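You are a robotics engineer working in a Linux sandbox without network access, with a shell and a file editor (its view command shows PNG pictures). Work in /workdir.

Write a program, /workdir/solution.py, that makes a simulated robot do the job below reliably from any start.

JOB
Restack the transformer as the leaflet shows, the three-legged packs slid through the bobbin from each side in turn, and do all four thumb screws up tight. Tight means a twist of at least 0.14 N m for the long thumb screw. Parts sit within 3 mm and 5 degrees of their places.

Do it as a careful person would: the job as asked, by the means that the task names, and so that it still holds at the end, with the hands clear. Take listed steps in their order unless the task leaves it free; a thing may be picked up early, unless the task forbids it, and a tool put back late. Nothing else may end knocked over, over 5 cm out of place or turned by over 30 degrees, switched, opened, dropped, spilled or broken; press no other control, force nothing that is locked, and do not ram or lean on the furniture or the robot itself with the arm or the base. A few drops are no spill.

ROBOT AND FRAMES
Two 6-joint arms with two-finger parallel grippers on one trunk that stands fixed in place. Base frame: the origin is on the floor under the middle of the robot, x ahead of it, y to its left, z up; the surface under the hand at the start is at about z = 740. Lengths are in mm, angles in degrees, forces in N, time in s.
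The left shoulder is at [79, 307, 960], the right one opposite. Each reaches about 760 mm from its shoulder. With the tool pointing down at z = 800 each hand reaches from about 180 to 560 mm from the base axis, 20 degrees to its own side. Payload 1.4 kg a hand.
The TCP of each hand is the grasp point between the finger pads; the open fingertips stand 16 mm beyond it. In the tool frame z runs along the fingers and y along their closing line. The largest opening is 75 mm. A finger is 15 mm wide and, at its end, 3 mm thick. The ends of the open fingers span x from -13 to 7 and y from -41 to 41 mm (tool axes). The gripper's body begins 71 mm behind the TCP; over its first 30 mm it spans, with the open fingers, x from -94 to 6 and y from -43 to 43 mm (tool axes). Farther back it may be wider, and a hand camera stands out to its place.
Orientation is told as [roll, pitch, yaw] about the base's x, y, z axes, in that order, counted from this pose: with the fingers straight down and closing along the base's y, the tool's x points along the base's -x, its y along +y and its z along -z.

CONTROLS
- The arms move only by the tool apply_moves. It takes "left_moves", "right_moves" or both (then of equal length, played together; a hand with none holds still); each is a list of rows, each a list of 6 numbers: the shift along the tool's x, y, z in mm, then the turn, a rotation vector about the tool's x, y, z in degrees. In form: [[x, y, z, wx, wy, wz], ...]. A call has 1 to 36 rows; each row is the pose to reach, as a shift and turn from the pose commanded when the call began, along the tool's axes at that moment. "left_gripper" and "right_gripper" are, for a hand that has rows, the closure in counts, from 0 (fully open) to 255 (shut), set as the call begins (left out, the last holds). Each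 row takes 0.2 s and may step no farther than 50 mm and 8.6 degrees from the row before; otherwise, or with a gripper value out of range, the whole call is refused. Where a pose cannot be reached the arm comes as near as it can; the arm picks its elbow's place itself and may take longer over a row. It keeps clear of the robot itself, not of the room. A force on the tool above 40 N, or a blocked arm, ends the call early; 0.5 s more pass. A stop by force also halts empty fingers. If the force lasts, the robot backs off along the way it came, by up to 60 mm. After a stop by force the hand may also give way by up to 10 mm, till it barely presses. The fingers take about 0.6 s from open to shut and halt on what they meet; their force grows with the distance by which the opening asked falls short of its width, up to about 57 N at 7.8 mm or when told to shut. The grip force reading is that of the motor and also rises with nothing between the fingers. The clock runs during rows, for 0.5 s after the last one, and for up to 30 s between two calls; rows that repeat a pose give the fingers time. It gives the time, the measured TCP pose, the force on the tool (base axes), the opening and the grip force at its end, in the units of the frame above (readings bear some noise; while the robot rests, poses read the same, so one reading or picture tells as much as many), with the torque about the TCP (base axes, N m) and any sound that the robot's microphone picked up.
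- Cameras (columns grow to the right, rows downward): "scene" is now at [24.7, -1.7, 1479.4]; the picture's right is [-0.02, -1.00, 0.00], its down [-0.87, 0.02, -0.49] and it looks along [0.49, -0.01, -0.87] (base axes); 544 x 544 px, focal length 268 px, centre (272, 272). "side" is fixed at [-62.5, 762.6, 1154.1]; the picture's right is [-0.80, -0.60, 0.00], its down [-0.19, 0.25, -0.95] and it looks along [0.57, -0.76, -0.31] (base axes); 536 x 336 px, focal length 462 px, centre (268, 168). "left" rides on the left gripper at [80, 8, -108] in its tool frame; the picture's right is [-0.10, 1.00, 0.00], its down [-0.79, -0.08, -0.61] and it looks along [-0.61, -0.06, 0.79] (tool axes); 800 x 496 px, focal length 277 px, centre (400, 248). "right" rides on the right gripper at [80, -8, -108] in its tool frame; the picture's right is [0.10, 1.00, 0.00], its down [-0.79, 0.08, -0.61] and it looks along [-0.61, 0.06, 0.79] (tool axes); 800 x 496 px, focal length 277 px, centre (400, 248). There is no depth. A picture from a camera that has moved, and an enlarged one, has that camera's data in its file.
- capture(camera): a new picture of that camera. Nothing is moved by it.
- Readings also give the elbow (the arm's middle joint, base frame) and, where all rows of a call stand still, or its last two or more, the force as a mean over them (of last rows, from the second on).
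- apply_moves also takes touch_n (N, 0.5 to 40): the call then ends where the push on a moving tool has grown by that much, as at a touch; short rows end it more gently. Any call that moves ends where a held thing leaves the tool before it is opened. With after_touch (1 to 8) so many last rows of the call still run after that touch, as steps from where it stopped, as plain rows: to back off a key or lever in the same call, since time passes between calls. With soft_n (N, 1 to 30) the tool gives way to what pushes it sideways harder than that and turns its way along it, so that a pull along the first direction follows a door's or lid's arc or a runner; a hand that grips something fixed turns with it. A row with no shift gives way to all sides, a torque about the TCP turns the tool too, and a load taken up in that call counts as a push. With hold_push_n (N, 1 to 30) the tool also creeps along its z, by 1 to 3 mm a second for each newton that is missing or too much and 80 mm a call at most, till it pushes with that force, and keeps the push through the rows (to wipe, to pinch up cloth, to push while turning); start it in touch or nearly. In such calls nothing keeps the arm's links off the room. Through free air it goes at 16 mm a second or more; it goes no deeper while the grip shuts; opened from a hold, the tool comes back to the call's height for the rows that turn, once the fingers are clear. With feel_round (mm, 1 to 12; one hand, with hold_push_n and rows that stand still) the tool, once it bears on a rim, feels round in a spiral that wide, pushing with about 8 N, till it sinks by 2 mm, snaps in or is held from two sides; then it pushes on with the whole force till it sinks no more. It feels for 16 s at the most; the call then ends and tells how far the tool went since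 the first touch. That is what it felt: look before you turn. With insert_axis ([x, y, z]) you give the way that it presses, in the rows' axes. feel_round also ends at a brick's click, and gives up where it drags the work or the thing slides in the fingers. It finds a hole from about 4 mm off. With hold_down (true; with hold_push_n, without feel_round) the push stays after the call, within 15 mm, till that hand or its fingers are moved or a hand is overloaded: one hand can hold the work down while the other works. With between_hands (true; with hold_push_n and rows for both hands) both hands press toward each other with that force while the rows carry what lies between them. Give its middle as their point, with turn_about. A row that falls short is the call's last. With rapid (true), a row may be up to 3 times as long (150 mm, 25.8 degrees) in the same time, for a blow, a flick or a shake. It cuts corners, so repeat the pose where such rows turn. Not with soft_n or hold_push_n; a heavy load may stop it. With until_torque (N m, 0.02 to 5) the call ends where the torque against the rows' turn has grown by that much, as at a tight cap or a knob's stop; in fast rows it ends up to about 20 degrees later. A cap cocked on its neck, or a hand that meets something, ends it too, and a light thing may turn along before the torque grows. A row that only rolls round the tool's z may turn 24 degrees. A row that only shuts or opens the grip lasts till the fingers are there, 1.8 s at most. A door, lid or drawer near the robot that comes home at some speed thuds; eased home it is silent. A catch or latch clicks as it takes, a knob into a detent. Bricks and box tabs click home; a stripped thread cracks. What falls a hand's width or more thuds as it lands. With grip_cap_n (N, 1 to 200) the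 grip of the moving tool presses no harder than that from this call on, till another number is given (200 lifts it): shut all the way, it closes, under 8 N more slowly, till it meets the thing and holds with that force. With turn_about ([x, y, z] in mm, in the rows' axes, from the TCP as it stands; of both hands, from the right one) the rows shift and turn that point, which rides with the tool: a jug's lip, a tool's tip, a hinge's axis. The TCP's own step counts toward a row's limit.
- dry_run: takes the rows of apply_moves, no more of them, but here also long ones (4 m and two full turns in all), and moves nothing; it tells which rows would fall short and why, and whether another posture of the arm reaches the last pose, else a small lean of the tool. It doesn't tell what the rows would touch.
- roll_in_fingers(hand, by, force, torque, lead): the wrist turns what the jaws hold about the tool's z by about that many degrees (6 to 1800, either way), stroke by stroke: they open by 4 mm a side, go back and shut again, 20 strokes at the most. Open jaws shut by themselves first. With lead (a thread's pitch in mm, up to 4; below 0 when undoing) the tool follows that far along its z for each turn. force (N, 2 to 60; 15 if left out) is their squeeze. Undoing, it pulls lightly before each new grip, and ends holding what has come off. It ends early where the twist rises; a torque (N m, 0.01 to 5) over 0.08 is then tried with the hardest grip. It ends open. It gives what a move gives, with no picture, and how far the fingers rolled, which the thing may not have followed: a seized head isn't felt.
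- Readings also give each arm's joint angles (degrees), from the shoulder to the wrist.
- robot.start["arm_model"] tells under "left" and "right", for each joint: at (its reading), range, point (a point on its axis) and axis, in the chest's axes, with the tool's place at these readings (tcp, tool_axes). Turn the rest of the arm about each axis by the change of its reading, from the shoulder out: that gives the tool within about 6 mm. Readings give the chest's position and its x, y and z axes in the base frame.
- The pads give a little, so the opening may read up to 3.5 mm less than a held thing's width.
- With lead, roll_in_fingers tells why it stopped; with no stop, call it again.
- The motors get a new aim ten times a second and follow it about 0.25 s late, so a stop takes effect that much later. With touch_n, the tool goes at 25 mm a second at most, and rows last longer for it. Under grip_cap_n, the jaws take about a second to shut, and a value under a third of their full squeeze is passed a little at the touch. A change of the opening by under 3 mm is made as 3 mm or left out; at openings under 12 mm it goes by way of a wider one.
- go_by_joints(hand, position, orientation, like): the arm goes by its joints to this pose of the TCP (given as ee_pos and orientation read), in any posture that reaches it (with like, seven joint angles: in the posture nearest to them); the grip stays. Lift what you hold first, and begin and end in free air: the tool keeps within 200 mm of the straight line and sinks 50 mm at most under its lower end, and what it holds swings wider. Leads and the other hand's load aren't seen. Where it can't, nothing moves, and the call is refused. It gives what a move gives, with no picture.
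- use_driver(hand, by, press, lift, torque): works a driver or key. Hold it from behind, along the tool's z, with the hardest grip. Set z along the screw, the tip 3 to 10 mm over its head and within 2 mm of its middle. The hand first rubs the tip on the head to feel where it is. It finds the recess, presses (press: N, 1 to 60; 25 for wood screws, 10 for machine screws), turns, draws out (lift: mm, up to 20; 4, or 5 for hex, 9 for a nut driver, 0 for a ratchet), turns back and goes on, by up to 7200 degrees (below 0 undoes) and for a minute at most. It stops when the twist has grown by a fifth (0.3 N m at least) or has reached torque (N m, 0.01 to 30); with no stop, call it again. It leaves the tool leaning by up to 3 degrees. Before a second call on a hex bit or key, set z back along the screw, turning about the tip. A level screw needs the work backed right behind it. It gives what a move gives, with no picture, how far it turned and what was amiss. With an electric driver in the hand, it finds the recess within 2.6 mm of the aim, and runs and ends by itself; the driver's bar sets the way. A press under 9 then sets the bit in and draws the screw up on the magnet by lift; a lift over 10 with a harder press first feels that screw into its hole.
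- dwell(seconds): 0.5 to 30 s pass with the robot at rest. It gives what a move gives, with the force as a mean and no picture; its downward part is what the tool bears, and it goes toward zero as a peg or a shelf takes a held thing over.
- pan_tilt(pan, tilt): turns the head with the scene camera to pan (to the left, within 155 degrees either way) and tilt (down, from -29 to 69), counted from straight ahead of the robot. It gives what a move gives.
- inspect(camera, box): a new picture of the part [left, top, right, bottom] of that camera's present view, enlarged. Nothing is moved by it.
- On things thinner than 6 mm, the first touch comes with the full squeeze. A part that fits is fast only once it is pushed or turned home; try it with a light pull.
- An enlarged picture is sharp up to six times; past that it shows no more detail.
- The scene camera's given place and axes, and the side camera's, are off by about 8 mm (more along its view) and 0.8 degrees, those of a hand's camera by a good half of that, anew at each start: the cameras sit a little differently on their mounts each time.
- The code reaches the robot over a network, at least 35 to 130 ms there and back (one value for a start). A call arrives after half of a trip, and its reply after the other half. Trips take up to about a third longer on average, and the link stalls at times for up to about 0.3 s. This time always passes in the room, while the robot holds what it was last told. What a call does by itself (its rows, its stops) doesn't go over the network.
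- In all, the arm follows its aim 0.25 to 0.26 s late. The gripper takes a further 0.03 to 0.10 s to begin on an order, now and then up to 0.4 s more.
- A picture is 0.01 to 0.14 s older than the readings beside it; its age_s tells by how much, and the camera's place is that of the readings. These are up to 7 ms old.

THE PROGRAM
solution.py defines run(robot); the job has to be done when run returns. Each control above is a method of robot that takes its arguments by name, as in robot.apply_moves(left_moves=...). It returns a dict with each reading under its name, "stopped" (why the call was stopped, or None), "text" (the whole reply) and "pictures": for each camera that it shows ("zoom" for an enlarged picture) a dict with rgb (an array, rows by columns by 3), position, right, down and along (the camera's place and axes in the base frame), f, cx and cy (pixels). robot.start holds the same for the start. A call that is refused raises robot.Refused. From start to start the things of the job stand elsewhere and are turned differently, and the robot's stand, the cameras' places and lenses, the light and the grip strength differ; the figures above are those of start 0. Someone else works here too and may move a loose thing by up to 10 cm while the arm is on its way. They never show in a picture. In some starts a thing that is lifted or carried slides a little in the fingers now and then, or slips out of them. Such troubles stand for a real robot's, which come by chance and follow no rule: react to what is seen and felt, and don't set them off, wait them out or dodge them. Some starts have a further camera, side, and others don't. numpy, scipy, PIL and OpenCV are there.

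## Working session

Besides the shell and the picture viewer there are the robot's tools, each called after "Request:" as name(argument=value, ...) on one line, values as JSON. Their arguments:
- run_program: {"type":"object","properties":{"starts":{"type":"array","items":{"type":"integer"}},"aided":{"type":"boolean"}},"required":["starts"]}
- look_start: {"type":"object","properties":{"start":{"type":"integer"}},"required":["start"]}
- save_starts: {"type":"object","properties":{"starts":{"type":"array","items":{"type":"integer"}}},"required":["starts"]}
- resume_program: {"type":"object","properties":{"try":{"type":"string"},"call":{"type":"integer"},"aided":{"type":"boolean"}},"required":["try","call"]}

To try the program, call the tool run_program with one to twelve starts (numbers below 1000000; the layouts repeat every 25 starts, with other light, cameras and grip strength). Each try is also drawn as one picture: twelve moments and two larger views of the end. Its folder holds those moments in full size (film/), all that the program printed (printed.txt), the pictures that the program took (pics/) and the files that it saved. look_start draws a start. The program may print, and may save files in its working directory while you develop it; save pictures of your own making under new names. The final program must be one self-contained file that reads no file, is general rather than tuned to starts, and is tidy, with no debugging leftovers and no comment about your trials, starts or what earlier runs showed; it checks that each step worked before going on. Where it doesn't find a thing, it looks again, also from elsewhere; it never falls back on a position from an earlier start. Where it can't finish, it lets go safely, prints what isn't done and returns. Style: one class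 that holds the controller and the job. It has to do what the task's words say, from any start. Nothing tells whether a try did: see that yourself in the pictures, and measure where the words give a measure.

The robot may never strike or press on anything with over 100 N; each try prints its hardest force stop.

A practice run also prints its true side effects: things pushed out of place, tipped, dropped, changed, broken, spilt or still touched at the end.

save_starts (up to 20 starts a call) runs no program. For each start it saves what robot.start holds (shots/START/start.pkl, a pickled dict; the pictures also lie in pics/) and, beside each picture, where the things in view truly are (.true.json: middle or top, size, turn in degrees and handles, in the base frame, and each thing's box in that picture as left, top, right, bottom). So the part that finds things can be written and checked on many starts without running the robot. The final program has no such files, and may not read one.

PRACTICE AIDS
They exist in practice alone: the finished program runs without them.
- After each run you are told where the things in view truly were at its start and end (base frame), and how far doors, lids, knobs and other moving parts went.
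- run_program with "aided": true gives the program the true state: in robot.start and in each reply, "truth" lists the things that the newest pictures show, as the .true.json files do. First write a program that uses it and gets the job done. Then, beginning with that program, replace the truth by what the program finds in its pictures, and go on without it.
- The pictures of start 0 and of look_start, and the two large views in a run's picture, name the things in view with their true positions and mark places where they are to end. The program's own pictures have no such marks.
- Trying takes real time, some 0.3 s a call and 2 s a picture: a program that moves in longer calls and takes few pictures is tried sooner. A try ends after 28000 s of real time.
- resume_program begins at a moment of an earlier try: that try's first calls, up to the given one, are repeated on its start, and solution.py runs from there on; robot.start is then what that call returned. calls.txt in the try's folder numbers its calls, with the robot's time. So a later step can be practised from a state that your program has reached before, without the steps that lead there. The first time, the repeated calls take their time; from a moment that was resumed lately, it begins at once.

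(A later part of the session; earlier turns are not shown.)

```bash
cd /workdir && cat src/parts.py
```

```text
# ---------------------------------------------------------------- the parts (mm; the work's origin is the top middle of the brass frame)
TABLE_Z, BOARD_Z, PLATE_Z, TABLE_EDGE_X, LEAFLET_X = -34.0, -22.0, -10.0, -205.0, 198.0
BOARD, PLATE, RACK = (-165, 144.5, -390, 390), (-49.8, 49.8, -69.8, 69.8), (95.3, 121.3, -304.3, -135.6)
HOLE_X, HOLE_Y, LAYER, STACK_Z, RAIL_HEIGHT = 27.5, 22.0, 8.0, 32.0, 7.0
HEAD_WIDTH, HEAD_HEIGHT, OPEN_ON_HEAD, THREAD = 18, 12, 32, 0.7
SEATED_Z, DROPPED_Z, RELEASE_Z = 54.2, 58.8, 76.0
AIMED_TWIST = 0.2  # N m beyond the joints' friction; 0.14 is asked for
LEVEL, HALF_TURNS = np.eye(3), [pose(turn(axis, angle)) for axis, angle in (("z", 0), ("z", 180), ("x", 180), ("y", 180))]


def foot_shape():
    edges = [prism(rect(-32.95, 32.95, -27.42, 27.42), PLATE_Z, 0), prism(rect(-22.1, 22.1, -16.8, 16.8)[::-1], PLATE_Z, 0, upright=0),
             prism(rect(-49.6, 49.6, -69.6, 69.6), -19.4, -10.8, -1, -0.3, 0, 3)]
    edges += [ring(sx * HOLE_X, sy * HOLE_Y, 0, 2.25) for sx in (1, -1) for sy in (1, -1)]
    walls = [rect(-33, -22.1, -27.45, 27.45), rect(22.1, 33, -27.45, 27.45), rect(-33, 33, 16.8, 27.45), rect(-33, 33, -27.45, -16.8)]
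    plate = solid([(x, y, z) for grow, z in ((-2, PLATE_Z), (0, PLATE_Z - 2), (0, BOARD_Z + 3)) for x, y in rect(-49.6 - grow, 49.6 + grow, -69.6 - grow, 69.6 + grow)])
    return shape(edges, [block(w, PLATE_Z, 0) for w in walls] + [plate])


def stack_shape():
    """The foot with the squared stack on it."""
    outline = rect(-32.92, 32.92, -27.42, 27.42)
    return shape([FOOT["edges"], prism(outline, 0, STACK_Z - 0.15, 1, 0, 0.7)], [block(outline, PLATE_Z, STACK_Z), FOOT["solids"][-1]])


def board_shape():
    edges = [prism(rect(*BOARD), TABLE_Z, BOARD_Z, 1, 0.2, 0, 5), prism(rect(*RACK), BOARD_Z, 18.5, 1, 0.6, 1, 3)]
    return shape(edges, [block(rect(*BOARD), TABLE_Z, BOARD_Z), block(rect(*RACK), BOARD_Z, 18.5)])


def room_shape():
    """The table and the leaflet behind the board."""
    leaflet = [(LEAFLET_X + dx + 0.48 * h, y, TABLE_Z + h) for dx in (0, 150) for y in (-300, 300) for h in (0, 290)]
    return shape([np.zeros((0, 13))], [block(rect(-260, 600, -1000, 1000), TABLE_Z - 60, TABLE_Z), solid(leaflet)])


def part(name, count, edges, solids, painted, rounds=(), **traits):
    """A loose part. Its grips are (site, closing axis, width, depths of the fingertips under the site, cost)."""
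    defaults = {"rests": [LEVEL], "twins": HALF_TURNS, "period": 180, "weight_at": (0, 0, 0), "long_axis": None, "force": 200, "rails": None, "pivot": 8.0}
    return shape(edges, solids, rounds, name=name, count=count, painted=np.array([s[0] for s in painted]), **{**defaults, **traits})


def rails_shape(*outlines):
    """The wooden strips on which a pack is laid out, in the pack's frame."""
    return shape([prism(r, -11, -5, gap=4) for r in outlines], [block(r, -11, -5) for r in outlines])


def e_shape():
    W, H, a, b, back, t = 32.92, 21.92, 22.15, 10.85, 11.13, 3.83
    outline = [(-W, -H), (-a, -H), (-a, back), (-b, back), (-b, 1.1 - H), (1.1 - b, -H), (b - 1.1, -H), (b, 1.1 - H), (b, back),
               (a, back), (a, -H), (W, -H), (W, H), (-W, H)]
    solids = [block(r, -t, t) for r in (rect(-W, W, back, H), rect(-W, -a, -H, H), rect(a, W, -H, H), rect(-b, b, -H, H))]
    return part("three-legged pack", 4, [prism(outline, -t, t), ring(HOLE_X, 16.5, t, 2.75), ring(-HOLE_X, 16.5, t, 2.75)], solids, solids,
                marks=[(x, y, 0) for x in (-27, 27) for y in (-20, 16)], colour="steel", size=50, twins=HALF_TURNS[::3], period=360, grips=[((0, 2, 0), (1, 0, 0), 66, (1.7,), 0)],
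                rails=rails_shape(rect(-25, 25, 13, 20), rect(-25, 25, -11, -4)))


def i_shape():
    outline, t = rect(-32.9, 32.9, -5.23, 5.23), 3.83
    solids = [block(outline, -t, t)]
    return part("straight pack", 4, [prism(outline, -t, t), ring(HOLE_X, 0, t, 2.74), ring(-HOLE_X, 0, t, 2.74)], solids, solids,
                marks=[(x, 0, 0) for x in (-27, 27)], colour="steel", size=30, rests=[LEVEL, turn("x", 90), turn("x", -90)], long_axis=0, grips=[((0, 0, 0), (1, 0, 0), 66, (1.7,), 0)],
                rails=rails_shape(rect(-17, 17, -4, 4)), pivot=0.6)


def bobbin_shape():
    W, H, L, t, a, b, w, h = 21.5, 26.95, 16.05, 1.2, 11.87, 17.28, 21.0, 26.5
    tape = prism([(w - 4, -h), (w, 4 - h), (w, h - 4), (w - 4, h), (4 - w, h), (-w, h - 4), (-w, 4 - h), (4 - w, -h)], -5.1, 5.1, 1, 1, 0)
    tape[:, 9:12] = tape[:, 6:9]
    edges = [prism(rect(-W, W, -H, H), L - t, L, 0.7, 0.7, 0), prism(rect(-W, W, -H, H), -L, t - L, 0.7, 0.7, 0),
             prism(rect(-a, a, -b, b)[::-1], -L, L, 1, 1, 0), tape]
    solids = [block(r, z0, z1) for z0, z1, X, Y in ((L - t, L, W, H), (-L, t - L, W, H), (-L, L, w - 2, h - 2))
              for r in (rect(-X, -a, -Y, Y), rect(a, X, -Y, Y), rect(-X, X, b, Y), rect(-X, X, -Y, -b))]
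    upright = pose(turn("x", 90))
    grips = [((0, 0, 0), (0, 1, 0), 32, (-8,), 0), ((0, 0, 0), (1, 0, 0), 43, (-8,), 0.3), ((0, 0, 0), (0, 0, 1), 54, (-4,), 1)]
    return part("bobbin", 1, [moved_edges(upright, np.vstack(edges))], moved_solids(upright, solids), [block(rect(-w, w, -L, L), -h, h)],
                marks=[(x, y, z) for x in (-18, 18) for y in (-13, 13) for z in (-20, 20)], colour="coil", size=45, rests=[LEVEL, turn("x", 90), turn("y", 90)], grips=grips, force=20)


def bracket_shape():
    plate, fin = rect(-33, 33, -5, 10), rect(-21, 21, 8, 10)
    edges = [prism(plate, 0, 2, 1, 0.7, 0), prism(fin, 2, 14, 1, 0, 1), ring(HOLE_X, 0, 2, 2.75), ring(-HOLE_X, 0, 2, 2.75),
             ring(HOLE_X, 0, 0, 2.75, -1), ring(-HOLE_X, 0, 0, 2.75, -1)]
    solids = [block(plate, 0, 2), block(fin, 0, 14)]
    grips = [((x, 9, 8), (0, 1, 0), 2, (3, 1), abs(x) / 30) for x in (0, 10, -10)] + [((0, 2.5, 1), (1, 0, 0), 66, (3.5, 1), 1)]
    return part("bracket", 2, edges, solids, solids, marks=[(x, 0, 0) for x in (-27, 27)], colour="brass", size=30, rests=[LEVEL, turn("x", -90), turn("x", 135)],
                twins=HALF_TURNS[:1], period=360, weight_at=(0, 4.5, 3.3), long_axis=0, grips=grips, swell=0.08)


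def screw_shape():
    head, collar, shank = block(circle(0, 0, 8.4), -5.8, 5.8), block(circle(0, 0, 3.9, 8), -20, -6), block(circle(0, 0, 1.9, 6), -57, -20)
    edges = [rim(6 * s, 8.3, (90 * s, 45 * s), -1, 28) for s in (1, -1)] + [rim(5.35 * s, 8.9, (45 * s, 0), -1, 28) for s in (1, -1)]
    edges += [rim(6, 8.3, (90, 90), 0.3, 16), rim(-19.9, 4, (-90, 0), 0.6, 10), line((0, 0, -60), (0, 0, -20), (0, 0, 0), (0, 0, 0))]
    grips = [((0, 0, 0), None, 18, (4.5, 2.5), 0), ((0, 0, -14.5), None, 8, (3, 1.5), 2.5), ((0, 0, -29), None, 4, (2,), 4), ((0, 0, -45), None, 4, (2,), 5)]
    return part("thumb screw", 4, edges, [head, collar, shank], [head],
                [((0, 0, -5.3), 8.9, 8.9, 10.6, 1.0), ((0, 0, -20), 4.05, 4.05, 14, 1.0), ((0, 0, -57), 1.95, 1.95, 37, 0.8), ((0, 0, -60), 0.45, 1.85, 2.8, 1.0)],
                marks=[(0, 0, -60), (0, 0, -42)], colour="steel", size=18, rests=[turn("y", 90)], twins=HALF_TURNS[:1], period=360, weight_at=(0, 0, -12), long_axis=2, grips=grips, swell=0.15)


@lru_cache(maxsize=None)
def hand_shape(opening):
    """Fingers, gripper body, wrist and hand camera, in the tool's frame."""
    sections = ((16, -4.5, 0, 3), (-12, -31, 0.6, 7.8), (-36, -58, 2, 18), (-47, -94, 2.5, 23), (-62, -94, 3, 24))
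    solids, edges = [], []
    for s in (1, -1):
        corners = [[(x, s * (opening / 2 + y), z) for x in (x0, 6.5) for y in (inner, outer)] for z, x0, inner, outer in sections]
        solids += [solid(a + b, 0) for a, b in zip(corners, corners[1:])]
        edges += [line(a, b, (0, 0, 0), (0, 0, 0), gap=4) for a, b in zip(corners[0], corners[1])]
    camera = [np.array([80, y, -108]) + a * np.array([-0.61, 0, 0.79]) + d * np.array([-0.79, 0, -0.61])
              for y in (-26, 26) for a in (5, -26) for d in (-24, 24)]
    solids += [block(rect(-97, 8, -45, 45), -104, -62, 0), block(rect(-82, -6, -38, 38), -200, -100, 0), solid(camera, 0),
               block(rect(-10, 75, -24, 24), -160, -128, 0)]
    return shape(edges, solids)


@lru_cache(maxsize=None)
def hand_bulk(opening):
    return bulk([(hand_shape(opening), ORIGIN)])


def finger_outline(opening):
    """The outline of the fingers as their own camera sees it."""
    runs = (([(6, 3.04, 14), (6, 7.6, -11.95), (6, 23.58, -50.6)], 1.0, 1.5), ([(6, 0.8, 15.5), (6, 2.2, 15.5)], 2.0, 0.45),
            ([(-5.75, 0, 15), (-23.24, 0.34, -5), (-42.14, 1.76, -25)], 1.0, 2.2))
    edges = []
    for s in (1, -1):
        for points, weight, step in runs:
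            points = [(x, s * (opening / 2 + y), z) for x, y, z in points]
            edges += [line(a, b, (1, 0, 0), (1, 0, 0), weight, step) for a, b in zip(points, points[1:])]
    return shape(edges, [])


def joined(items):
    """One model made of several at their upright poses."""
    return shape([moved_edges(T, model["edges"]) for model, T in items], [s for model, T in items for s in moved_solids(T, model["solids"])],
                 [(move(T, base), *rest) for model, T in items for base, *rest in model["rounds"]])


ORIGIN = np.eye(4)
PAD, FINGERTIP = np.array([0, 0, 12.5]), np.array([(6.2, 0, 15.7), (-4.2, 0, 15.7)])
FINGER_MARKS = np.array([(0, y, 14) for y in (-25, 25)] + [(0, 0, -30)], float)
SURE, LIKELY = 0.68, 0.45
FOOT, FIXTURE, ROOM = foot_shape(), board_shape(), room_shape()
STACK = stack_shape()
RACK_SHAPE = shape([prism(rect(*RACK), BOARD_Z, 18.5, gap=8)], FIXTURE["solids"][1:])
MAST = shape([np.zeros((0, 13))], [block(circle(0, 0, 75, 8), 0, 1600)])
LINK = shape([np.zeros((0, 13))], [block(circle(0, 0, 42, 8), -38, 38)])
BOBBIN, E_PACK, I_PACK, BRACKET, SCREW = KINDS = bobbin_shape(), e_shape(), i_shape(), bracket_shape(), screw_shape()


def floor_height(points, board):
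    """The height of the table, the board (which lies at that pose) or the foot's plate under the points."""
    height = np.full(np.shape(points)[:-1], TABLE_Z)
    for (x0, x1, y0, y1), z, P in ((BOARD, BOARD_Z, move(inv(board), points)), (PLATE, PLATE_Z, points)):
        height[(P[..., 0] > x0) & (P[..., 0] < x1) & (P[..., 1] > y0) & (P[..., 1] < y1)] = z
    return height


def height_over_floor(kind, T, board):
    points = move(T, kind["points"])
    return float((points[:, 2] - floor_height(points, board)).min())


def laid_down(kind, R, place, board):
    """The pose in which the part, turned by R, comes to rest with its origin over the place."""
    tilts = np.array([R])
    if kind["long_axis"] is not None:
        across = unit(np.cross([0, 0, 1], R[:, kind["long_axis"]]))
        tilts = Rot.from_rotvec(np.arange(-30, 31, 2.0)[:, None] * across, degrees=True).as_matrix() @ R
    points = kind["points"] @ tilts.transpose(0, 2, 1) + [place[0], place[1], 0]
    z = (floor_height(points, board) - points[..., 2]).max(1)
    best = np.argmin(z + tilts[:, 2] @ kind["weight_at"])
    return pose(tilts[best], (place[0], place[1], z[best]))


def twins_of(kind):
    """The turns after which a part looks and serves the same."""
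    return [pose(turn("z", yaw)) for yaw in range(0, 360, 15)] if kind is SCREW else kind["twins"]


def right_way_up(kind, T):
    return max((T @ twin for twin in kind["twins"]), key=lambda twin: round(twin[2, 2], 3))


def fit_part(kind, guesses, view, radius, spread, level=True, keep=3):
    """The best fit of a part near the guesses, with a score that also counts its colour."""
    def scored(fit):
        colour = colour_score(kind, fit["T"], view, scale_for(view, fit["T"][:3, 3], 0.6)[0], 0)
        return dict(fit, score=(fit["match"] + 0.3 * float(np.sum(colour))) * fit["count"] / (fit["count"] + 10))

    fits = [scored(refine(kind, T, [view], spread)) for T in search(kind, guesses, view, radius, level, keep=keep)]
    best = max(fits, key=lambda fit: fit["score"], default={"score": 0.0, "match": 0.0, "count": 0})
    return scored(polish(kind, best, [view], spread, best["T"])) if best["score"] > 0.3 else best


def find_parts(kind, view, known, count, board):
    """Fits of up to so many parts of a kind that the known solids don't explain, the best first."""
    middle = on_level(view, np.array(view["rgb"].shape[1::-1]) / 2, BOARD_Z)
    seeds = blobs(view, kind["colour"], kind["size"], middle, [s for s in known if s is not FOOT["solids"][-1]])
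    x, y, _ = move(inv(board), on_level(view, seeds, TABLE_Z)).T
    fits = []
    for uv in seeds[(x > TABLE_EDGE_X) & (x < LEAFLET_X + 60) & (np.abs(y) < 510) & (ray_of(view, seeds)[:, 2] < -0.2)][:2 * count + 3]:
        place, best = on_level(view, uv, BOARD_Z + 8), {"score": 0.0}
        part_view = crop(view, place, 100, known)
        for rest in kind["rests"]:
            if best["score"] < SURE:
                rise = RAIL_HEIGHT if kind["rails"] and rest is LEVEL else 0.0
                place = on_level(view, uv, laid_down(kind, rest, place, board)[2, 3] + rise)
                guesses = [lifted(laid_down(kind, turn("z", yaw) @ rest, place, board), rise) for yaw in np.arange(0, kind["period"], 7.5)]
                fit = fit_part(kind, guesses, part_view, 0.4 * kind["size"] + 5, (8, 8, 5, 6, 6, 8))
                best = max(best, fit, key=lambda item: item["score"])
        fits.append(best)
        if sum(fit["score"] > SURE for fit in fits) > count:
            break
    found = []
    for fit in sorted(fits, key=lambda item: -item["score"]):
        if fit["score"] > LIKELY + 0.04 and fit["count"] > 35 and TABLE_EDGE_X < (inv(board) @ fit["T"])[0, 3] < LEAFLET_X - 12 and all(np.linalg.norm(fit["T"][:3, 3] - other["T"][:3, 3]) > 0.6 * kind["size"] for other in found):
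            found.append(fit)
    return found[:count]


def way_out(T):
    """The steepest way up in the plane of the fingers, for tool poses."""
    y = T[..., :3, 1]
    up = [0, 0, 1] - y * y[..., 2:]
    return up / np.linalg.norm(up, axis=-1, keepdims=True)


def pivoted(grip, most):
    """The grip as it would be if the part had swung between the pads, by up to so many degrees."""
    return [pose(None, PAD) @ pose(turn("y", angle)) @ pose(None, -PAD) @ grip for angle in range(-most, most + 1, 6)]


def face_grips(T):
    """Ways to take a screw by the two faces of its head, the fingers beside its collar: the tool's poses and their costs."""
    collar = move(T, [(x, y, z) for x, y in circle(0, 0, 3.8) for z in (-10, -13, -16)])
    for skew in (0, 9, -9, 18, -18):
        closing = turn("z", skew) @ unit(T[:3, 2] * [1, 1, 0.5])
        down = unit(closing * closing[2] - [0, 0, 1])
        for y in (closing, -closing):
            for pitch in range(-60, 10, 3):
                R = np.array([np.cross(y, down), y, down]).T @ turn("y", pitch)
                for k, site in enumerate(((11.2, 0, 11), (11.2, 0, 15), (9.6, 0, 19.2), (1, 0, 20.6))):
                    P = pose(R, T[:3, 3] - R @ site)
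                    if gap(move(inv(P), collar), hand_bulk(20), 1) > -0.8:
                        yield P, 4 + abs(skew) / 7 + 0.4 * k


def grip_options(kind, T, cornered):
    """Ways to take the part that lies at T: the tool's poses, and for each the part's width and a cost."""
    poses, widths, costs = [], [], []
    for site, axis, width, depths, price in kind["grips"]:
        if axis is None:
            lines = [(turn(T[:3, 2], roll) @ unit(np.cross([0, 0, 1], T[:3, 2])), abs(roll) / 20) for roll in (0, 14, -14, 28, -28)]
        else:
            lines = [(T[:3, :3] @ axis, 0.0)]
        for closing, extra in lines:
            if abs(closing[2]) > 0.6:
                continue
            down = unit(closing * closing[2] - [0, 0, 1])
            for y in (closing, -closing):
                for pitch in range(-50, 31, 8):
                    R = np.array([np.cross(y, down), y, down]).T @ turn("y", pitch)
                    lowest = ((FINGERTIP - PAD) @ R.T @ down).max()
                    for k, depth in enumerate(depths):
                        poses.append(pose(R, move(T, site) - R @ PAD + (depth - lowest) * down))
                        widths.append(width)
                        costs.append(price + extra + 0.7 * k + ((pitch + 10) / 45) ** 2)
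    for P, price in face_grips(T) if cornered else ():
        poses.append(P)
        widths.append(HEAD_HEIGHT)
        costs.append(price)
    return np.array(poses).reshape(-1, 4, 4), np.array(widths), np.array(costs)


def step_of(kind, goal, entry, outward=(0, 0, 0)):
    """A part's move: to the entry beside its place, then straight to the goal; the camera is best on the outward side."""
    poses = np.array([goal @ twin for twin in twins_of(kind)])
    return {"kind": kind, "poses": poses, "costs": np.zeros(len(poses)), "entry": np.array(entry, float), "outward": np.array(outward, float),
            "watched": kind is SCREW}


def leaflet_steps():
    """The bobbin; four layers, each a straight pack and a three-legged one from the other side; the two brackets; the four screws."""
    steps = [step_of(BOBBIN, pose(None, (0, 0, 17)), (0, 0, 12.5))]
    for layer, side in enumerate((1, -1, 1, -1)):
        z, turned = LAYER * (layer + 0.5), turn("z", 90 + 90 * side)
        steps += [step_of(I_PACK, pose(None, (0, HOLE_Y * side, z)), (0, 5 * side, 5), (0, side, 0)),
                  step_of(E_PACK, pose(turned, (0, -5.5 * side, z)), (0, -35.3 * side, 1.2), (0, -side, 0))]
    for side in (1, -1):
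        steps.append(step_of(BRACKET, pose(turn("z", 90 - 90 * side), (0, (HOLE_Y - 0.3) * side, STACK_Z)), (0, 4 * side, 5), (0, side, 0)))
    for x, y in ((1, -1), (-1, 1), (1, 1), (-1, -1)):
        steps.append(step_of(SCREW, pose(None, (x * HOLE_X, y * HOLE_Y, RELEASE_Z)), (0, 0, 21)))
    return steps
```

```bash
cd /workdir && sed -n 1,260p src/job.py
```

```text
class Restacker:
    """The controller of the two arms, and the job of restacking the transformer."""

    def __init__(self, robot):
        self.robot, self.reply, self.mishaps = robot, robot.start, (RuntimeError, ValueError, robot.Refused)
        pictures = robot.start["pictures"]
        self.command = {h: read_pose(self.reply, h) for h in SIDE}
        self.in_step = {h: False for h in SIDE}
        self.mounts = {h: inv(self.command[h]) @ camera_pose(pictures[h]) for h in SIDE}
        self.lenses = {c: make_view(pictures[c], ORIGIN) for c in ("left", "right", "scene")}
        self.scene_pose = ORIGIN
        self.foot_guess = pose(None, [460, 30, TABLE_HEIGHT - TABLE_Z])
        self.errors = np.zeros(len(ERROR_SPREAD))
        self.sightings = {h: [] for h in SIDE}
        self.finger_fits = {}
        self.fix = {h: ORIGIN for h in SIDE}
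        self.slack = {h: np.zeros(6) for h in SIDE}
        self.play = {h: 0.0 for h in SIDE}
        self.things, self.ghosts, self.rails, self.board, self.work = [], [], [], ORIGIN, FOOT
        self.held, self.retreat, self.ready = None, None, False

    # ------------------------------------------------------------ where the hands truly are
    def own_errors(self, hand, errors=None):
        """Joint offsets (6), the camera mount's error (6) and the sag of the joints that bear weight (4)."""
        errors = self.errors if errors is None else errors
        return errors[6:22] if hand == "left" else errors[22:38]

    def foot_pose(self, errors=None):
        return twisted(self.foot_guess, (self.errors if errors is None else errors)[:6])

    def mount(self, hand, errors=None):
        return twisted(self.mounts[hand], self.own_errors(hand, errors)[6:12])

    def joint_errors(self, hand, q, errors=None):
        own, a = self.own_errors(hand, errors), np.radians(q)
        forearm, wrist = a[..., 1] + a[..., 2] - 0.24, a[..., 1] + a[..., 2] + a[..., 3]
        load = np.stack([np.sin(a[..., 1]) - 0.7, np.sin(forearm) - 0.9, np.sin(wrist), np.cos(a[..., 4])], -1)
        offsets = np.zeros(np.shape(q)) + own[:6]
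        offsets[..., 1:5] += own[12:16] * load
        return offsets

    def modelled(self, hand, q, errors=None):
        """The tool's pose in the work's frame at these joint readings."""
        return inv(self.foot_pose(errors)) @ forward(hand, q + self.joint_errors(hand, q, errors))

    def joints(self, hand):
        """The joint readings, the first with its gear's play taken up."""
        return inverse(hand, read_pose(self.reply, hand)) + [self.play[hand], 0, 0, 0, 0, 0]

    def tool_pose(self, hand):
        return self.fix[hand] @ self.modelled(hand, self.joints(hand))

    def joints_for(self, hand, T):
        q = inverse(hand, self.foot_pose() @ inv(self.fix[hand]) @ T)
        return q - self.joint_errors(hand, q)

    def opening(self, hand):
        return self.reply[hand + "_opening"]

    def calibrate(self):
        """Solves for the arms' and cameras' errors from all sightings of the foot and of the fingers."""
        def misses(errors):
            out = [errors / ERROR_SPREAD]
            for hand, seen in self.sightings.items():
                if seen:
                    T = self.modelled(hand, np.array([s["q"] for s in seen]), errors) @ self.mount(hand, errors)
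                    T = T @ np.array([s["foot"] for s in seen])
                    out.append(np.einsum("nij,nj->ni", np.array([s["weight"] for s in seen]), np.c_[T[:, :3, 3], rotvec(T)]).ravel())
                if hand in self.finger_fits:
                    tool_in_camera, weight = self.finger_fits[hand]
                    out.append(weight @ twist(self.mount(hand, errors) @ tool_in_camera, ORIGIN))
            return np.concatenate(out)

        for step in range(3):
            r = misses(self.errors)
            J = np.array([misses(self.errors + 1e-3 * e) - r for e in np.eye(len(self.errors))]).T / 1e-3
            w = np.ones(len(r)) if step == 0 else 1 / np.sqrt(1 + (r / 2) ** 2)
            w[:len(self.errors)] = 1
            self.errors = self.errors - np.linalg.solve(J.T @ (J * w[:, None]), J.T @ (w * r))
        self.fix = {h: ORIGIN for h in SIDE}

    def add_sighting(self, hand, view, fit):
        q = self.joints(hand)
        T = self.modelled(hand, q + np.vstack([np.zeros(6), np.diag(JOINT_PLAY)]))
        T = T[1:] @ inv(T[0])
        play = np.c_[T[:, :3, 3], rotvec(T)]
        spread = np.linalg.inv(fit["info"]) + play.T @ play + np.diag([0.15, 0.15, 0.15, 0.05, 0.05, 0.05]) ** 2
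        self.sightings[hand].append({"q": q, "foot": inv(view["T"]) @ fit["T"], "weight": np.linalg.cholesky(np.linalg.inv(spread)).T})
        self.calibrate()

    # ------------------------------------------------------------ motion
    def send(self, hand, angles, **options):
        """Plays rows of joint commands; tells whether all of them were played."""
        commands, link, speed = [self.command[hand]], self.joints(hand)[0], 0.0
        for q in np.clip(angles, LIMITS[:, 0] + 2, LIMITS[:, 1]):
            start, end = commands[-1], forward(hand, q)
            d = twist(end, start)
            n = int(max(np.linalg.norm(d[:3]) / 49, np.linalg.norm(d[3:]) / 8.55) / (3 if options.get("rapid") else 1)) + 1
            commands += [between(start, end, k / n) for k in range(1, n + 1)]
            moved = np.clip(link, q[0] - LAG[0], q[0] + LAG[0]) - link
            link, speed = link + moved, moved if abs(moved) > 0.01 else speed
        link += 2 * BACKLASH * np.sign(speed) * np.clip(2 * abs(speed) - 0.8, 0, 1)
        for i in range(1, len(commands), 36):
            back = inv(self.command[hand])
            rows = [[float(v) for v in twist(back @ T, ORIGIN)] for T in commands[i:i + 36]]
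            self.reply = self.robot.apply_moves(**{hand + "_moves": rows}, **options)
            self.command[hand] = commands[i:i + 36][-1]
            if self.reply["stopped"] or "out of reach" in self.reply["text"]:
                log('STOP', self.reply["stopped"], self.reply["text"][-200:])  #D
                self.command[hand], self.in_step[hand], self.play[hand] = read_pose(self.reply, hand), False, 0.0
                return False
        self.play[hand] = float(np.clip(link - inverse(hand, read_pose(self.reply, hand))[0], -BACKLASH, BACKLASH))
        return True

    def follow(self, hand, path, **options):
        """Leads the joints through the readings, each commanded ahead by as much as friction holds it back."""
        if (path[-1] < LIMITS[:, 0] + 2).any() or (path[-1] > LIMITS[:, 1]).any():
            raise RuntimeError("a pose is out of the %s arm's reach" % hand)
        angles, q = [], self.joints(hand)
        lead = np.clip(inverse(hand, self.command[hand]) - self.slack[hand] - q, -LAG, LAG)
        for goal in path:
            lead, q = np.clip(lead + 10 * (goal - q), -LAG, LAG), goal
            angles.append(q + lead + self.slack[hand])
        return self.send(hand, angles, **options)

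    def glide(self, hand, *poses, step=12.0, **options):
        """Moves the tool through the poses on straight lines."""
        path = [self.tool_pose(hand)]
        for end in poses:
            start = path[-1]
            d = twist(end, start)
            n = int(max(np.linalg.norm(d[:3]) / step, np.linalg.norm(d[3:]) / 8)) + 1
            path += [between(start, end, k / n) for k in range(1, n + 1)]
        if not self.follow(hand, self.joints_for(hand, np.array(path[1:])), **options):
            raise RuntimeError("the %s arm was stopped: %s" % (hand, self.reply["stopped"]))

    def resume_step(self, hand):
        """Gives the arm an absolute command, so that the commanded pose is known again."""
        if not self.in_step[hand]:
            T = read_pose(self.reply, hand)
            try:
                self.reply = self.robot.go_by_joints(hand=hand, position=self.reply[hand + "_ee_pos"],
                                                     orientation=self.reply[hand + "_orientation"])
            except self.robot.Refused:
                log('REFUSED resume')  #D
                return
            self.command[hand], self.in_step[hand] = T, True

    def swing(self, hand, *joint_goals):
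        """Moves the joints evenly through the given readings."""
        path = [self.joints(hand)]
        for goal in joint_goals:
            T = forward(hand, np.linspace(path[-1], goal, 21))
            shift = np.linalg.norm(np.diff(T[:, :3, 3], axis=0), axis=1).max()
            angle = np.linalg.norm(rotvec(T[1:] @ np.linalg.inv(T[:-1])), axis=1).max()
            n = int(20 * max(shift / (30 if self.holds(hand) else 45), angle / 8.2)) + 1
            path += list(np.linspace(path[-1], goal, n + 1)[1:])
        self.slack[hand] = np.zeros(6)
        if not self.follow(hand, path[1:] + path[-1:]):
            raise RuntimeError("the %s arm was stopped: %s" % (hand, self.reply["stopped"]))

    def miss(self, hand, T, marks):
        """How far, along each axis, the tool's marks are at the most from where T puts them."""
        return np.abs(move(T, marks) - move(self.tool_pose(hand), marks)).max(0)

    def learn(self, hand, T):
        """Corrects the later commands by the miss of a move to T; a small miss is mostly chance."""
        size = np.linalg.norm(twist(T, self.tool_pose(hand))) ** 2
        change = 0.8 * size / (size + 0.6) * (self.joints_for(hand, T) - self.joints(hand))
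        self.slack[hand] = np.clip(self.slack[hand] + change, -SLACK_LIMIT, SLACK_LIMIT)

    def approach(self, hand, T, run_up, tolerance, marks=FINGER_MARKS, tries=4):
        """Comes to a pose from one side, anew till the tool's marks rest within the tolerance; tells whether they do."""
        start = shifted(T, run_up)
        for attempt in range(tries):
            self.glide(hand, start, start, between(start, T, 0.4), between(start, T, 0.75), T)
            self.learn(hand, T)
            if (self.miss(hand, T, marks) < tolerance).all():
                return True
        return False

    def jaws(self, hand, opening, rows=None, **options):
        """Opens or shuts the fingers, the joints commanded to where they rest."""
        rows = rows or 1 + int(abs(opening - self.opening(hand)) / 25)
        self.send(hand, [self.joints(hand) + self.slack[hand]] * rows, **closure(hand, opening), **options)
        return self.opening(hand)

    # ------------------------------------------------------------ room to move
    def holds(self, hand):
        return self.held is not None and self.held["hand"] == hand

    def hand_items(self, hand, T=None):
        """The hand's shape and that of its load, with their poses."""
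        T = self.tool_pose(hand) if T is None else T
        load = [(self.held["kind"], T @ self.held["grip"])] if self.holds(hand) else []
        return [(hand_shape(round(self.opening(hand))), T)] + load

    def arm_points(self, hand, q):
        links = move(inv(self.foot_pose()), forward(hand, q, links=True))
        return np.vstack([np.linspace(a, b, 6) for a, b in zip(links[1:], links[2:])])

    def arm_solids(self, hand, T):
        """The solids of the hand, its fingers near shut, and of its arm, with the tool at T."""
        links = [(corners + p, planes - np.outer(planes[:, :3] @ p, [0, 0, 0, 1]))
                 for p in self.arm_points(hand, self.joints_for(hand, T)) for corners, planes in LINK["solids"]]
        return moved_solids(T, hand_shape(HEAD_WIDTH)["solids"]) + links

    def pose_of(self, thing):
        return self.tool_pose(thing["hand"]) @ thing["grip"] if thing is self.held else thing["T"]

    def items(self, *without):
        return [(t["kind"], self.pose_of(t)) for t in self.things if not any(t is other for other in without)]

    def surroundings(self, hand=None, without=None):
        """All that a hand must keep off, the other arm too if the hand is named; the floors count a little lower than they are."""
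        items = [(model, lifted(self.board, -1.0)) for model in (ROOM, FIXTURE)] + [(self.work, ORIGIN), (MAST, inv(self.foot_pose()))]
        items += self.rails + self.items(without, self.held)
        if hand:
            other = OTHER[hand]
            items += self.hand_items(other) + [(LINK, pose(None, p)) for p in self.arm_points(other, self.joints(other))]
        return bulk(items)

    def room_at(self, hand, body, T, world, far=15.0):
        """The clearance of the hand and the arm with the tool at T."""
        arm = gap(self.arm_points(hand, self.joints_for(hand, T)), world, 45 + far) - 45
        return min(clearance(body, T, world, far), arm)

    def route(self, hand, goal, margin):
        """Joint goals that lead to the goal's readings over all obstacles."""
        world, body = self.surroundings(hand), bulk(self.hand_items(hand, ORIGIN))
        ends = [self.joints(hand), goal]
        poses = [self.fix[hand] @ self.modelled(hand, q) for q in ends]
        needs = [min(margin, clearance(body, T, world, margin) - 1.5) for T in poses]
        best = None
        for height, inward in ((-99, 0), (50, 0), (80, 0), (110, 0), (140, 30), (180, 60), (220, 120)):
            path = list(ends)
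            for k, T in enumerate(poses):
                if T[2, 3] < height - 10:
                    back = unit(np.r_[move(inv(self.foot_pose()), [60, 300 * SIDE[hand], 0])[:2] - T[:2, 3], 0])
                    via = self.joints_for(hand, shifted(T, inward * back + [0, 0, height - T[2, 3]]))
                    path.insert(len(path) - 1, np.clip(via, LIMITS[:, 0] + [4, 4, 20, 4, 4, 4], LIMITS[:, 1] - 4))
            steps = np.vstack([np.linspace(a, b, int(np.abs(b - a).max() / 4 + np.abs(b - a)[:3].max() / 2) + 2) for a, b in zip(path, path[1:])])
            worst = margin
            for q, T in zip(steps, self.fix[hand] @ self.modelled(hand, steps)):
                need = min([margin] + [n + 0.15 * np.linalg.norm(twist(T, end)) for n, end in zip(needs, poses)])
                worst = min(worst, clearance(body, T, world, margin) - need, gap(self.arm_points(hand, q), world, 60) - 45)
                if best and worst < best[0]:
                    break
            if best is None or worst > best[0]:
                best = worst, path[1:]
            if worst >= 0:
                break
        if best[0] < -0.7 * margin:
            raise RuntimeError("no free way for the %s hand" % hand)
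        return best[1]

    def travel(self, hand, T, margin=15.0):
        self.resume_step(hand)
```

```bash
cd /workdir && sed -n 260,520p src/job.py
```

```text
        self.resume_step(hand)
        if np.linalg.norm(twist(T, self.tool_pose(hand))) > 90:
            self.fix[hand] = ORIGIN
        self.swing(hand, *self.route(hand, self.joints_for(hand, T), margin))

    def park(self, hand):
        rest = inv(self.foot_pose()) @ tool(20 * SIDE[hand], 0, 0, [250, 520 * SIDE[hand], 1000])
        if np.linalg.norm(twist(rest, self.tool_pose(hand))) > 40:
            self.travel(hand, rest, 25)

    # ------------------------------------------------------------ looking
    def cover(self, camera):
        """The solids of the hands that may stand in a camera's way."""
        return [s for hand in SIDE for model, T in self.hand_items(hand)[:1]
                for s in moved_solids(T, model["solids"][:9] if hand == camera else model["solids"])]

    def eye(self, camera):
        return self.scene_pose if camera == "scene" else self.tool_pose(camera) @ self.mount(camera)

    def picture(self, camera, points, margin=8.0):
        """A view of the camera, enlarged to hold the points and margin mm round them."""
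        lens = dict(self.lenses[camera], T=self.eye(camera))
        full = np.array(lens["rgb"].shape[1::-1])
        uv, depth = project(lens, points)
        pad = margin * lens["f"] / max(depth.mean(), 50)
        low, high = np.clip(uv.min(0) - pad, 0, full), np.clip(uv.max(0) + pad, 0, full)
        size = full * np.clip(((high - low) / full).max(), 1 / 6, 1)
        corner = np.clip((low + high - size) / 2, 0, full - size)
        reply = self.robot.inspect(camera=camera, box=[int(v) for v in np.r_[corner, corner + size]])
        return make_view(reply["pictures"]["zoom"], lens["T"], self.cover(camera))

    def overview(self):
        """Enlarged tiles of the scene camera over the whole board, joined into one view."""
        uv = project(dict(self.lenses["scene"], T=self.scene_pose), move(self.board, [(x, y, BOARD_Z) for x in (-205, 215) for y in (-490, 490)]))[0]
        low, high = np.clip(uv.min(0), 0, 544), np.clip(uv.max(0), 0, 544)
        counts = np.ceil((high - low) / 105).astype(int)
        size = int(((high - low) / counts).max())
        left, top = np.clip((low + high - counts * size) / 2, 0, 544 - counts * size).astype(int).tolist()
        tiles = [[self.robot.inspect(camera="scene", box=[u, v, u + size, v + size])["pictures"]["zoom"]
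                  for u in range(left, left + counts[0] * size, size)] for v in range(top, top + counts[1] * size, size)]
        whole = dict(tiles[0][0], rgb=np.vstack([np.hstack([tile["rgb"] for tile in row]) for row in tiles]))
        return make_view(whole, self.scene_pose, self.cover("scene"))

    def viewpoints(self, hand, target, distances, heights=(35, 50, 65, 80)):
        """Reachable tool poses from which the hand's camera looks at the target past its fingers."""
        poses = []
        for height in heights:
            for heading in range(0, 360, 20):
                towards = turn("z", heading) @ turn("y", height)
                for spin in (0, 45, -45, 90, -90):
                    R = towards @ turn("x", spin) @ turn("y", -76) @ DOWN
                    poses += [pose(R, target - d * towards[:, 0] - R @ self.mount(hand)[:3, 3]) for d in distances]
        poses = np.array(poses)
        q = self.joints_for(hand, poses)
        return poses[reserve(q) > 6], q[reserve(q) > 6]

    def viewpoint(self, hand, points, cost, distances=(190, 240), blockers=(), margin=20.0, heights=(35, 50, 65, 80)):
        """The cheapest free pose for a look at the points; cost takes the sight line's direction and the joint angles."""
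        target = points.mean(0)
        world, body = self.surroundings(hand), bulk(self.hand_items(hand, ORIGIN))
        poses, q = self.viewpoints(hand, target, distances, heights)
        eyes = (poses @ self.mount(hand))[:, :3, 3]
        costs = np.array([cost(unit(target - eye), angles) + np.linalg.norm(target - eye) / 200 for eye, angles in zip(eyes, q)])
        best, choice = np.inf, None
        for i in np.argsort(costs):
            if costs[i] >= best:
                break
            total = costs[i] + 8 * hidden(points, eyes[i], in_line(blockers, eyes[i], target, 50)).mean()
            if total < best and self.room_at(hand, body, poses[i], world, margin) > margin - 0.01:
                best, choice = total, poses[i]
        return choice

    def part_solids(self, *without):
        return [s for model, T in self.items(*without) for s in moved_solids(T, model["solids"])]

    def fixed_solids(self):
        return self.work["solids"] + moved_solids(self.board, RACK_SHAPE["solids"])

    def known_solids(self, without=None):
        return self.fixed_solids() + self.part_solids(without)

    def fit_foot(self, view, radius):
        """Where the foot shows in the view, at most radius mm from where it should; once all the screws are in, they help."""
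        view, screws = crop(view, ORIGIN[:3, 3], 130, self.part_solids()), self.placed(SCREW)
        model = joined([(STACK, ORIGIN)] + [(SCREW, t["T"]) for t in screws]) if len(screws) == SCREW["count"] else self.work
        spread = np.array([0.5, 0.5, 0.5, 0.12, 0.12, 0.15]) * radius
        guesses = [ORIGIN]
        if radius > 12:
            guesses = [pose(turn("z", yaw), step * unit(view["T"][:3, 3])) for yaw in (-6, -3, 0, 3, 6) for step in (-12, 0, 12)]
        starts = search(model, guesses, view, radius, grain=1.0 if radius > 12 else 0.6, keep=3 if radius > 12 else 1)
        reaches = (3, 2, 1.5, 1, 0.6, 0.4, 0.3) if radius > 5 else (1.5, 1, 0.6, 0.4, 0.3)
        fits = [refine(model, T, [view], spread, ORIGIN, reaches) for T in starts + ([ORIGIN] if radius < 12 else [])]
        return max(fits, key=lambda fit: fit["match"], default={"match": 0.0, "count": 0, "T": ORIGIN})

    def fit_foot_on_board(self, view, guesses, radius):
        """Where the foot stands near the guesses, in a view of the scene camera."""
        view = crop(view, guesses[0][:3, 3], 130 + radius, self.part_solids())
        fits = [refine(self.work, T, [view], (3, 3, 0.3, 0.05, 0.05, 1.5), None, (3, 2, 1.2, 0.8, 0.6))
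                for T in guesses[:1] + search(self.work, guesses, view, radius, True, 0.8, 2)]
        return max(fits, key=evidence)

    def follow_foot(self, view):
        """Takes the work's frame along if the foot has been shifted on the board."""
        fit = self.fit_foot_on_board(view, [pose(turn("z", yaw)) for yaw in (0, 4, -4)], 10)
        for uv in () if trusted(fit) else blobs(view, "blue", 110, ORIGIN[:3, 3])[:2]:
            place = on_level(view, uv, PLATE_Z) * [1, 1, 0]
            fit = max(fit, self.fit_foot_on_board(view, [pose(turn("z", yaw), place) for yaw in range(-40, 41, 4)], 35), key=evidence)
        log('  foot', round(fit["match"], 2), fit["count"], twist(fit["T"], ORIGIN))  #D
        x, y, _, _, _, yaw = twist(fit["T"], ORIGIN)
        if trusted(fit) and np.linalg.norm([x, y, 1.5 * yaw]) > 1.8:
            shift = pose(turn("z", yaw), (x, y, 0))
            self.foot_guess = twisted(self.foot_pose() @ shift, -self.errors[:6])
            self.scene_pose, self.board, self.fix = inv(shift) @ self.scene_pose, inv(shift) @ self.board, {h: ORIGIN for h in SIDE}
            self.rails = [(model, inv(shift) @ T) for model, T in self.rails]
            for thing in self.things:
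                thing["T"] = thing["T"] if thing["placed"] else inv(shift) @ thing["T"]
            view["T"], view["cover"] = self.scene_pose, self.cover("scene")

    def anchor(self, hand, view, T):
        """Corrects the hand's pose, and the view's, by the pose T at which the work was seen."""
        self.fix[hand] = inv(T) @ self.fix[hand]
        view["T"], view["cover"] = self.eye(hand), self.cover(hand)

    def find_foot(self):
        """Finds the foot with the scene camera, which sets the work's frame."""
        for pan, tilt in ((0, 58), (12, 52), (-12, 64)):
            self.reply = self.robot.pan_tilt(pan=pan, tilt=tilt)
            picture = self.robot.capture(camera="scene")["pictures"]["scene"]
            camera = camera_pose(picture)
            whole = make_view(picture, camera)
            for uv in blobs(whole, "blue", 110, self.foot_guess[:3, 3])[:4]:
                place = on_level(whole, uv, TABLE_HEIGHT - TABLE_Z + PLATE_Z) - [0, 0, PLATE_Z]
                self.scene_pose = inv(pose(None, place)) @ camera
                view = dict(self.picture("scene", FOOT["points"], 45), cover=[])
                starts = search(FOOT, [pose(turn("z", yaw)) for yaw in range(-12, 13, 4)], view, 35, grain=1.0)
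                fit = max((refine(FOOT, T, [view], (20, 20, 20, 0.6, 0.6, 2), None, (3, 2, 1.5, 1, 0.6, 0.4)) for T in starts),
                          key=lambda item: item["match"], default={"match": 0.0})
                log('foot', place, fit["match"])  #D
                if fit["match"] > 0.55:
                    self.scene_pose = inv(fit["T"]) @ self.scene_pose
                    middle = project(whole, place + fit["T"][:3, 3])[0]
                    self.foot_guess = pose(turn("z", rotvec(fit["T"])[2]), on_level(whole, middle, place[2]))
                    return
        raise RuntimeError("the transformer's foot was not found")

    def survey(self):
        """Looks over the whole board with the scene camera, the arms out of the way."""
        for hand in SIDE:
            self.park(hand)
        view = self.overview()
        self.follow_foot(view)
        self.notice(view, 6, KINDS)

    def refit(self, thing, view, radius, spread=(6, 6, 3, 5, 5, 8), level=True):
        """The part's fit near its known pose."""
        T = thing["T"]
        guesses = [pose(turn("z", yaw) @ T[:3, :3], T[:3, 3]) for yaw in ((-7, 0, 7) if radius > 6 else (0,))]
        return fit_part(thing["kind"], guesses, crop(view, T[:3, 3], 75 + radius, self.known_solids(thing)), radius, spread, level, keep=2)

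    def in_view(self, thing, view):
        """The share of the part that the view should show."""
        points = move(thing["T"], thing["kind"]["points"][::4])
        uv, depth = project(view, points)
        inside = (depth > 20) & (uv > 0).all(1) & (uv < view["rgb"].shape[1::-1]).all(1)
        blockers = in_line(view["cover"] + self.known_solids(thing), view["T"][:3, 3], thing["T"][:3, 3], 65)
        return float((inside & ~hidden(points, view["T"][:3, 3], blockers)).mean())

    def notice(self, view, radius, kinds):
        """Brings the list of loose parts up to date with a view."""
        for thing in [t for t in self.things if not t["placed"] and t is not self.held]:
            share = self.in_view(thing, view)
            if share > 0.45:
                fit = self.refit(thing, view, radius)
                log('  refit', thing["kind"]["name"], round(share, 2), round(fit["score"], 2), twist(fit.get("T", thing["T"]), thing["T"]))  #D
                if fit["score"] > LIKELY:
                    thing["T"] = right_way_up(thing["kind"], fit["T"])
                elif share > 0.75:
                    self.things = [t for t in self.things if t is not thing]
        for kind in kinds:
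            if self.work is STACK and kind["rails"]:
                continue
            missing = kind["count"] - sum(t["kind"] is kind for t in self.things)
            known = self.known_solids() + moved_solids(self.board, ROOM["solids"][1:])
            fits = find_parts(kind, view, known, missing + bool(self.ghosts), self.board) if missing > 0 else []
            for fit in [f for f in fits if f["score"] > SURE or all(np.linalg.norm(f["T"][:3, 3] - p) > 8 for p in self.ghosts)][:missing]:
                log('  found', kind["name"], round(fit["score"], 2), twist(fit["T"], ORIGIN))  #D
                self.things.append({"kind": kind, "T": right_way_up(kind, fit["T"]), "placed": False})
        keep(self, view, 'notice')  #D

    def calibrate_fingers(self, hand):
        """Finds the fingers in their own camera's pictures, at two openings."""
        T, known = ORIGIN, np.diag(1 / np.array([6, 6, 8, 0.7, 0.7, 0.7]) ** 2)
        for opening in (40, 75):
            outline = finger_outline(self.jaws(hand, opening, 4))
            view = self.picture(hand, move(self.tool_pose(hand), outline["points"]), 14)
            view["T"], view["cover"] = self.mount(hand), []
            starts = [T]
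            if opening < 75:
                starts = search(outline, [pose(None, step * unit(view["T"][:3, 3])) for step in (-10, -5, 0, 5, 10)], view, 14, keep=4)
            fit = max((refine(outline, start, [view], known, T, (2.5, 1.6, 1, 0.6, 0.4, 0.3)) for start in starts), key=lambda item: item["match"])
            log(hand, 'fingers', round(fit["match"], 2), twist(fit["T"], ORIGIN))  #D
            if fit["match"] < 0.45:
                return
            T, known = fit["T"], fit["info"]
        spread = np.linalg.inv(known) + np.diag([0.1, 0.1, 0.1, 0.2, 0.1, 0.1]) ** 2
        self.finger_fits[hand] = inv(self.mount(hand)) @ T, np.linalg.cholesky(np.linalg.inv(spread)).T
        self.calibrate()

    def calibrate_arm(self, hand):
        """Looks at the foot from several postures, each as unlike the earlier ones as can be."""
        tried, frame = [], np.array([(x, y, 0.0) for x in (-30, 0, 30) for y in (-25, 0, 25)])

        def cost(direction, q):
            if not tried:
                return np.abs(q[3:] - [45, 90, 0]).sum() / 40 + abs(direction[2] + 0.85)
            strain = np.maximum(np.abs(q[3:] - [50, 90, 0]) - [45, 40, 100], 0).sum()
            return (strain - min(np.linalg.norm((q - other) * [2, 2, 1, 1, 1.3, 0.5]) for other in tried)) / 25

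        while len(self.sightings[hand]) < 5 and len(tried) < 9:
            first = len(self.sightings[hand]) < 2
            T = self.viewpoint(hand, frame, cost, (240,) if first else (200,), self.part_solids(), 45 if first else 25, (50, 65, 80))
            if T is None:
                break
            self.travel(hand, T, 40 if first else 25)
            tried.append(self.joints(hand))
            if hand not in self.finger_fits:
                self.calibrate_fingers(hand)
            view = self.picture(hand, FOOT["points"], 30 if first else 10)
            fit = self.fit_foot(view, 35 if first else 14)
            log(hand, 'sight', round(fit["match"], 2), twist(fit["T"], ORIGIN), tried[-1].round())  #D
            if fit["match"] > 0.55:
                self.add_sighting(hand, view, fit)
        if len(self.sightings[hand]) < 3:
            raise RuntimeError("the %s hand's camera doesn't find the foot" % hand)
        self.park(hand)

    def set_up(self):
        """Finds the foot, the board and the parts, and learns the errors of the arms and their cameras."""
        for hand in SIDE:
            self.park(hand)
        if not self.rails:
            self.find_foot()
            view = self.overview()
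            fit = refine(joined([(FOOT, ORIGIN), (FIXTURE, ORIGIN)]), ORIGIN, [view], (2, 2, 4, 0.6, 0.6, 0.6), None, (5, 3, 2, 1.2, 0.8))
            log('survey', fit["match"], twist(fit["T"], ORIGIN))  #D
            if fit["match"] > 0.4:
                view["T"] = self.scene_pose = inv(fit["T"]) @ self.scene_pose
            self.notice(view, 6, KINDS)
            self.rails = [(t["kind"]["rails"], pose(turn("z", bearing(t["T"][:3, 0])), (*t["T"][:2, 3], BOARD_Z + 11)))
                          for t in self.things if t["kind"]["rails"]]
        for hand in SIDE:
            self.calibrate_arm(hand)
        self.ready = True
```

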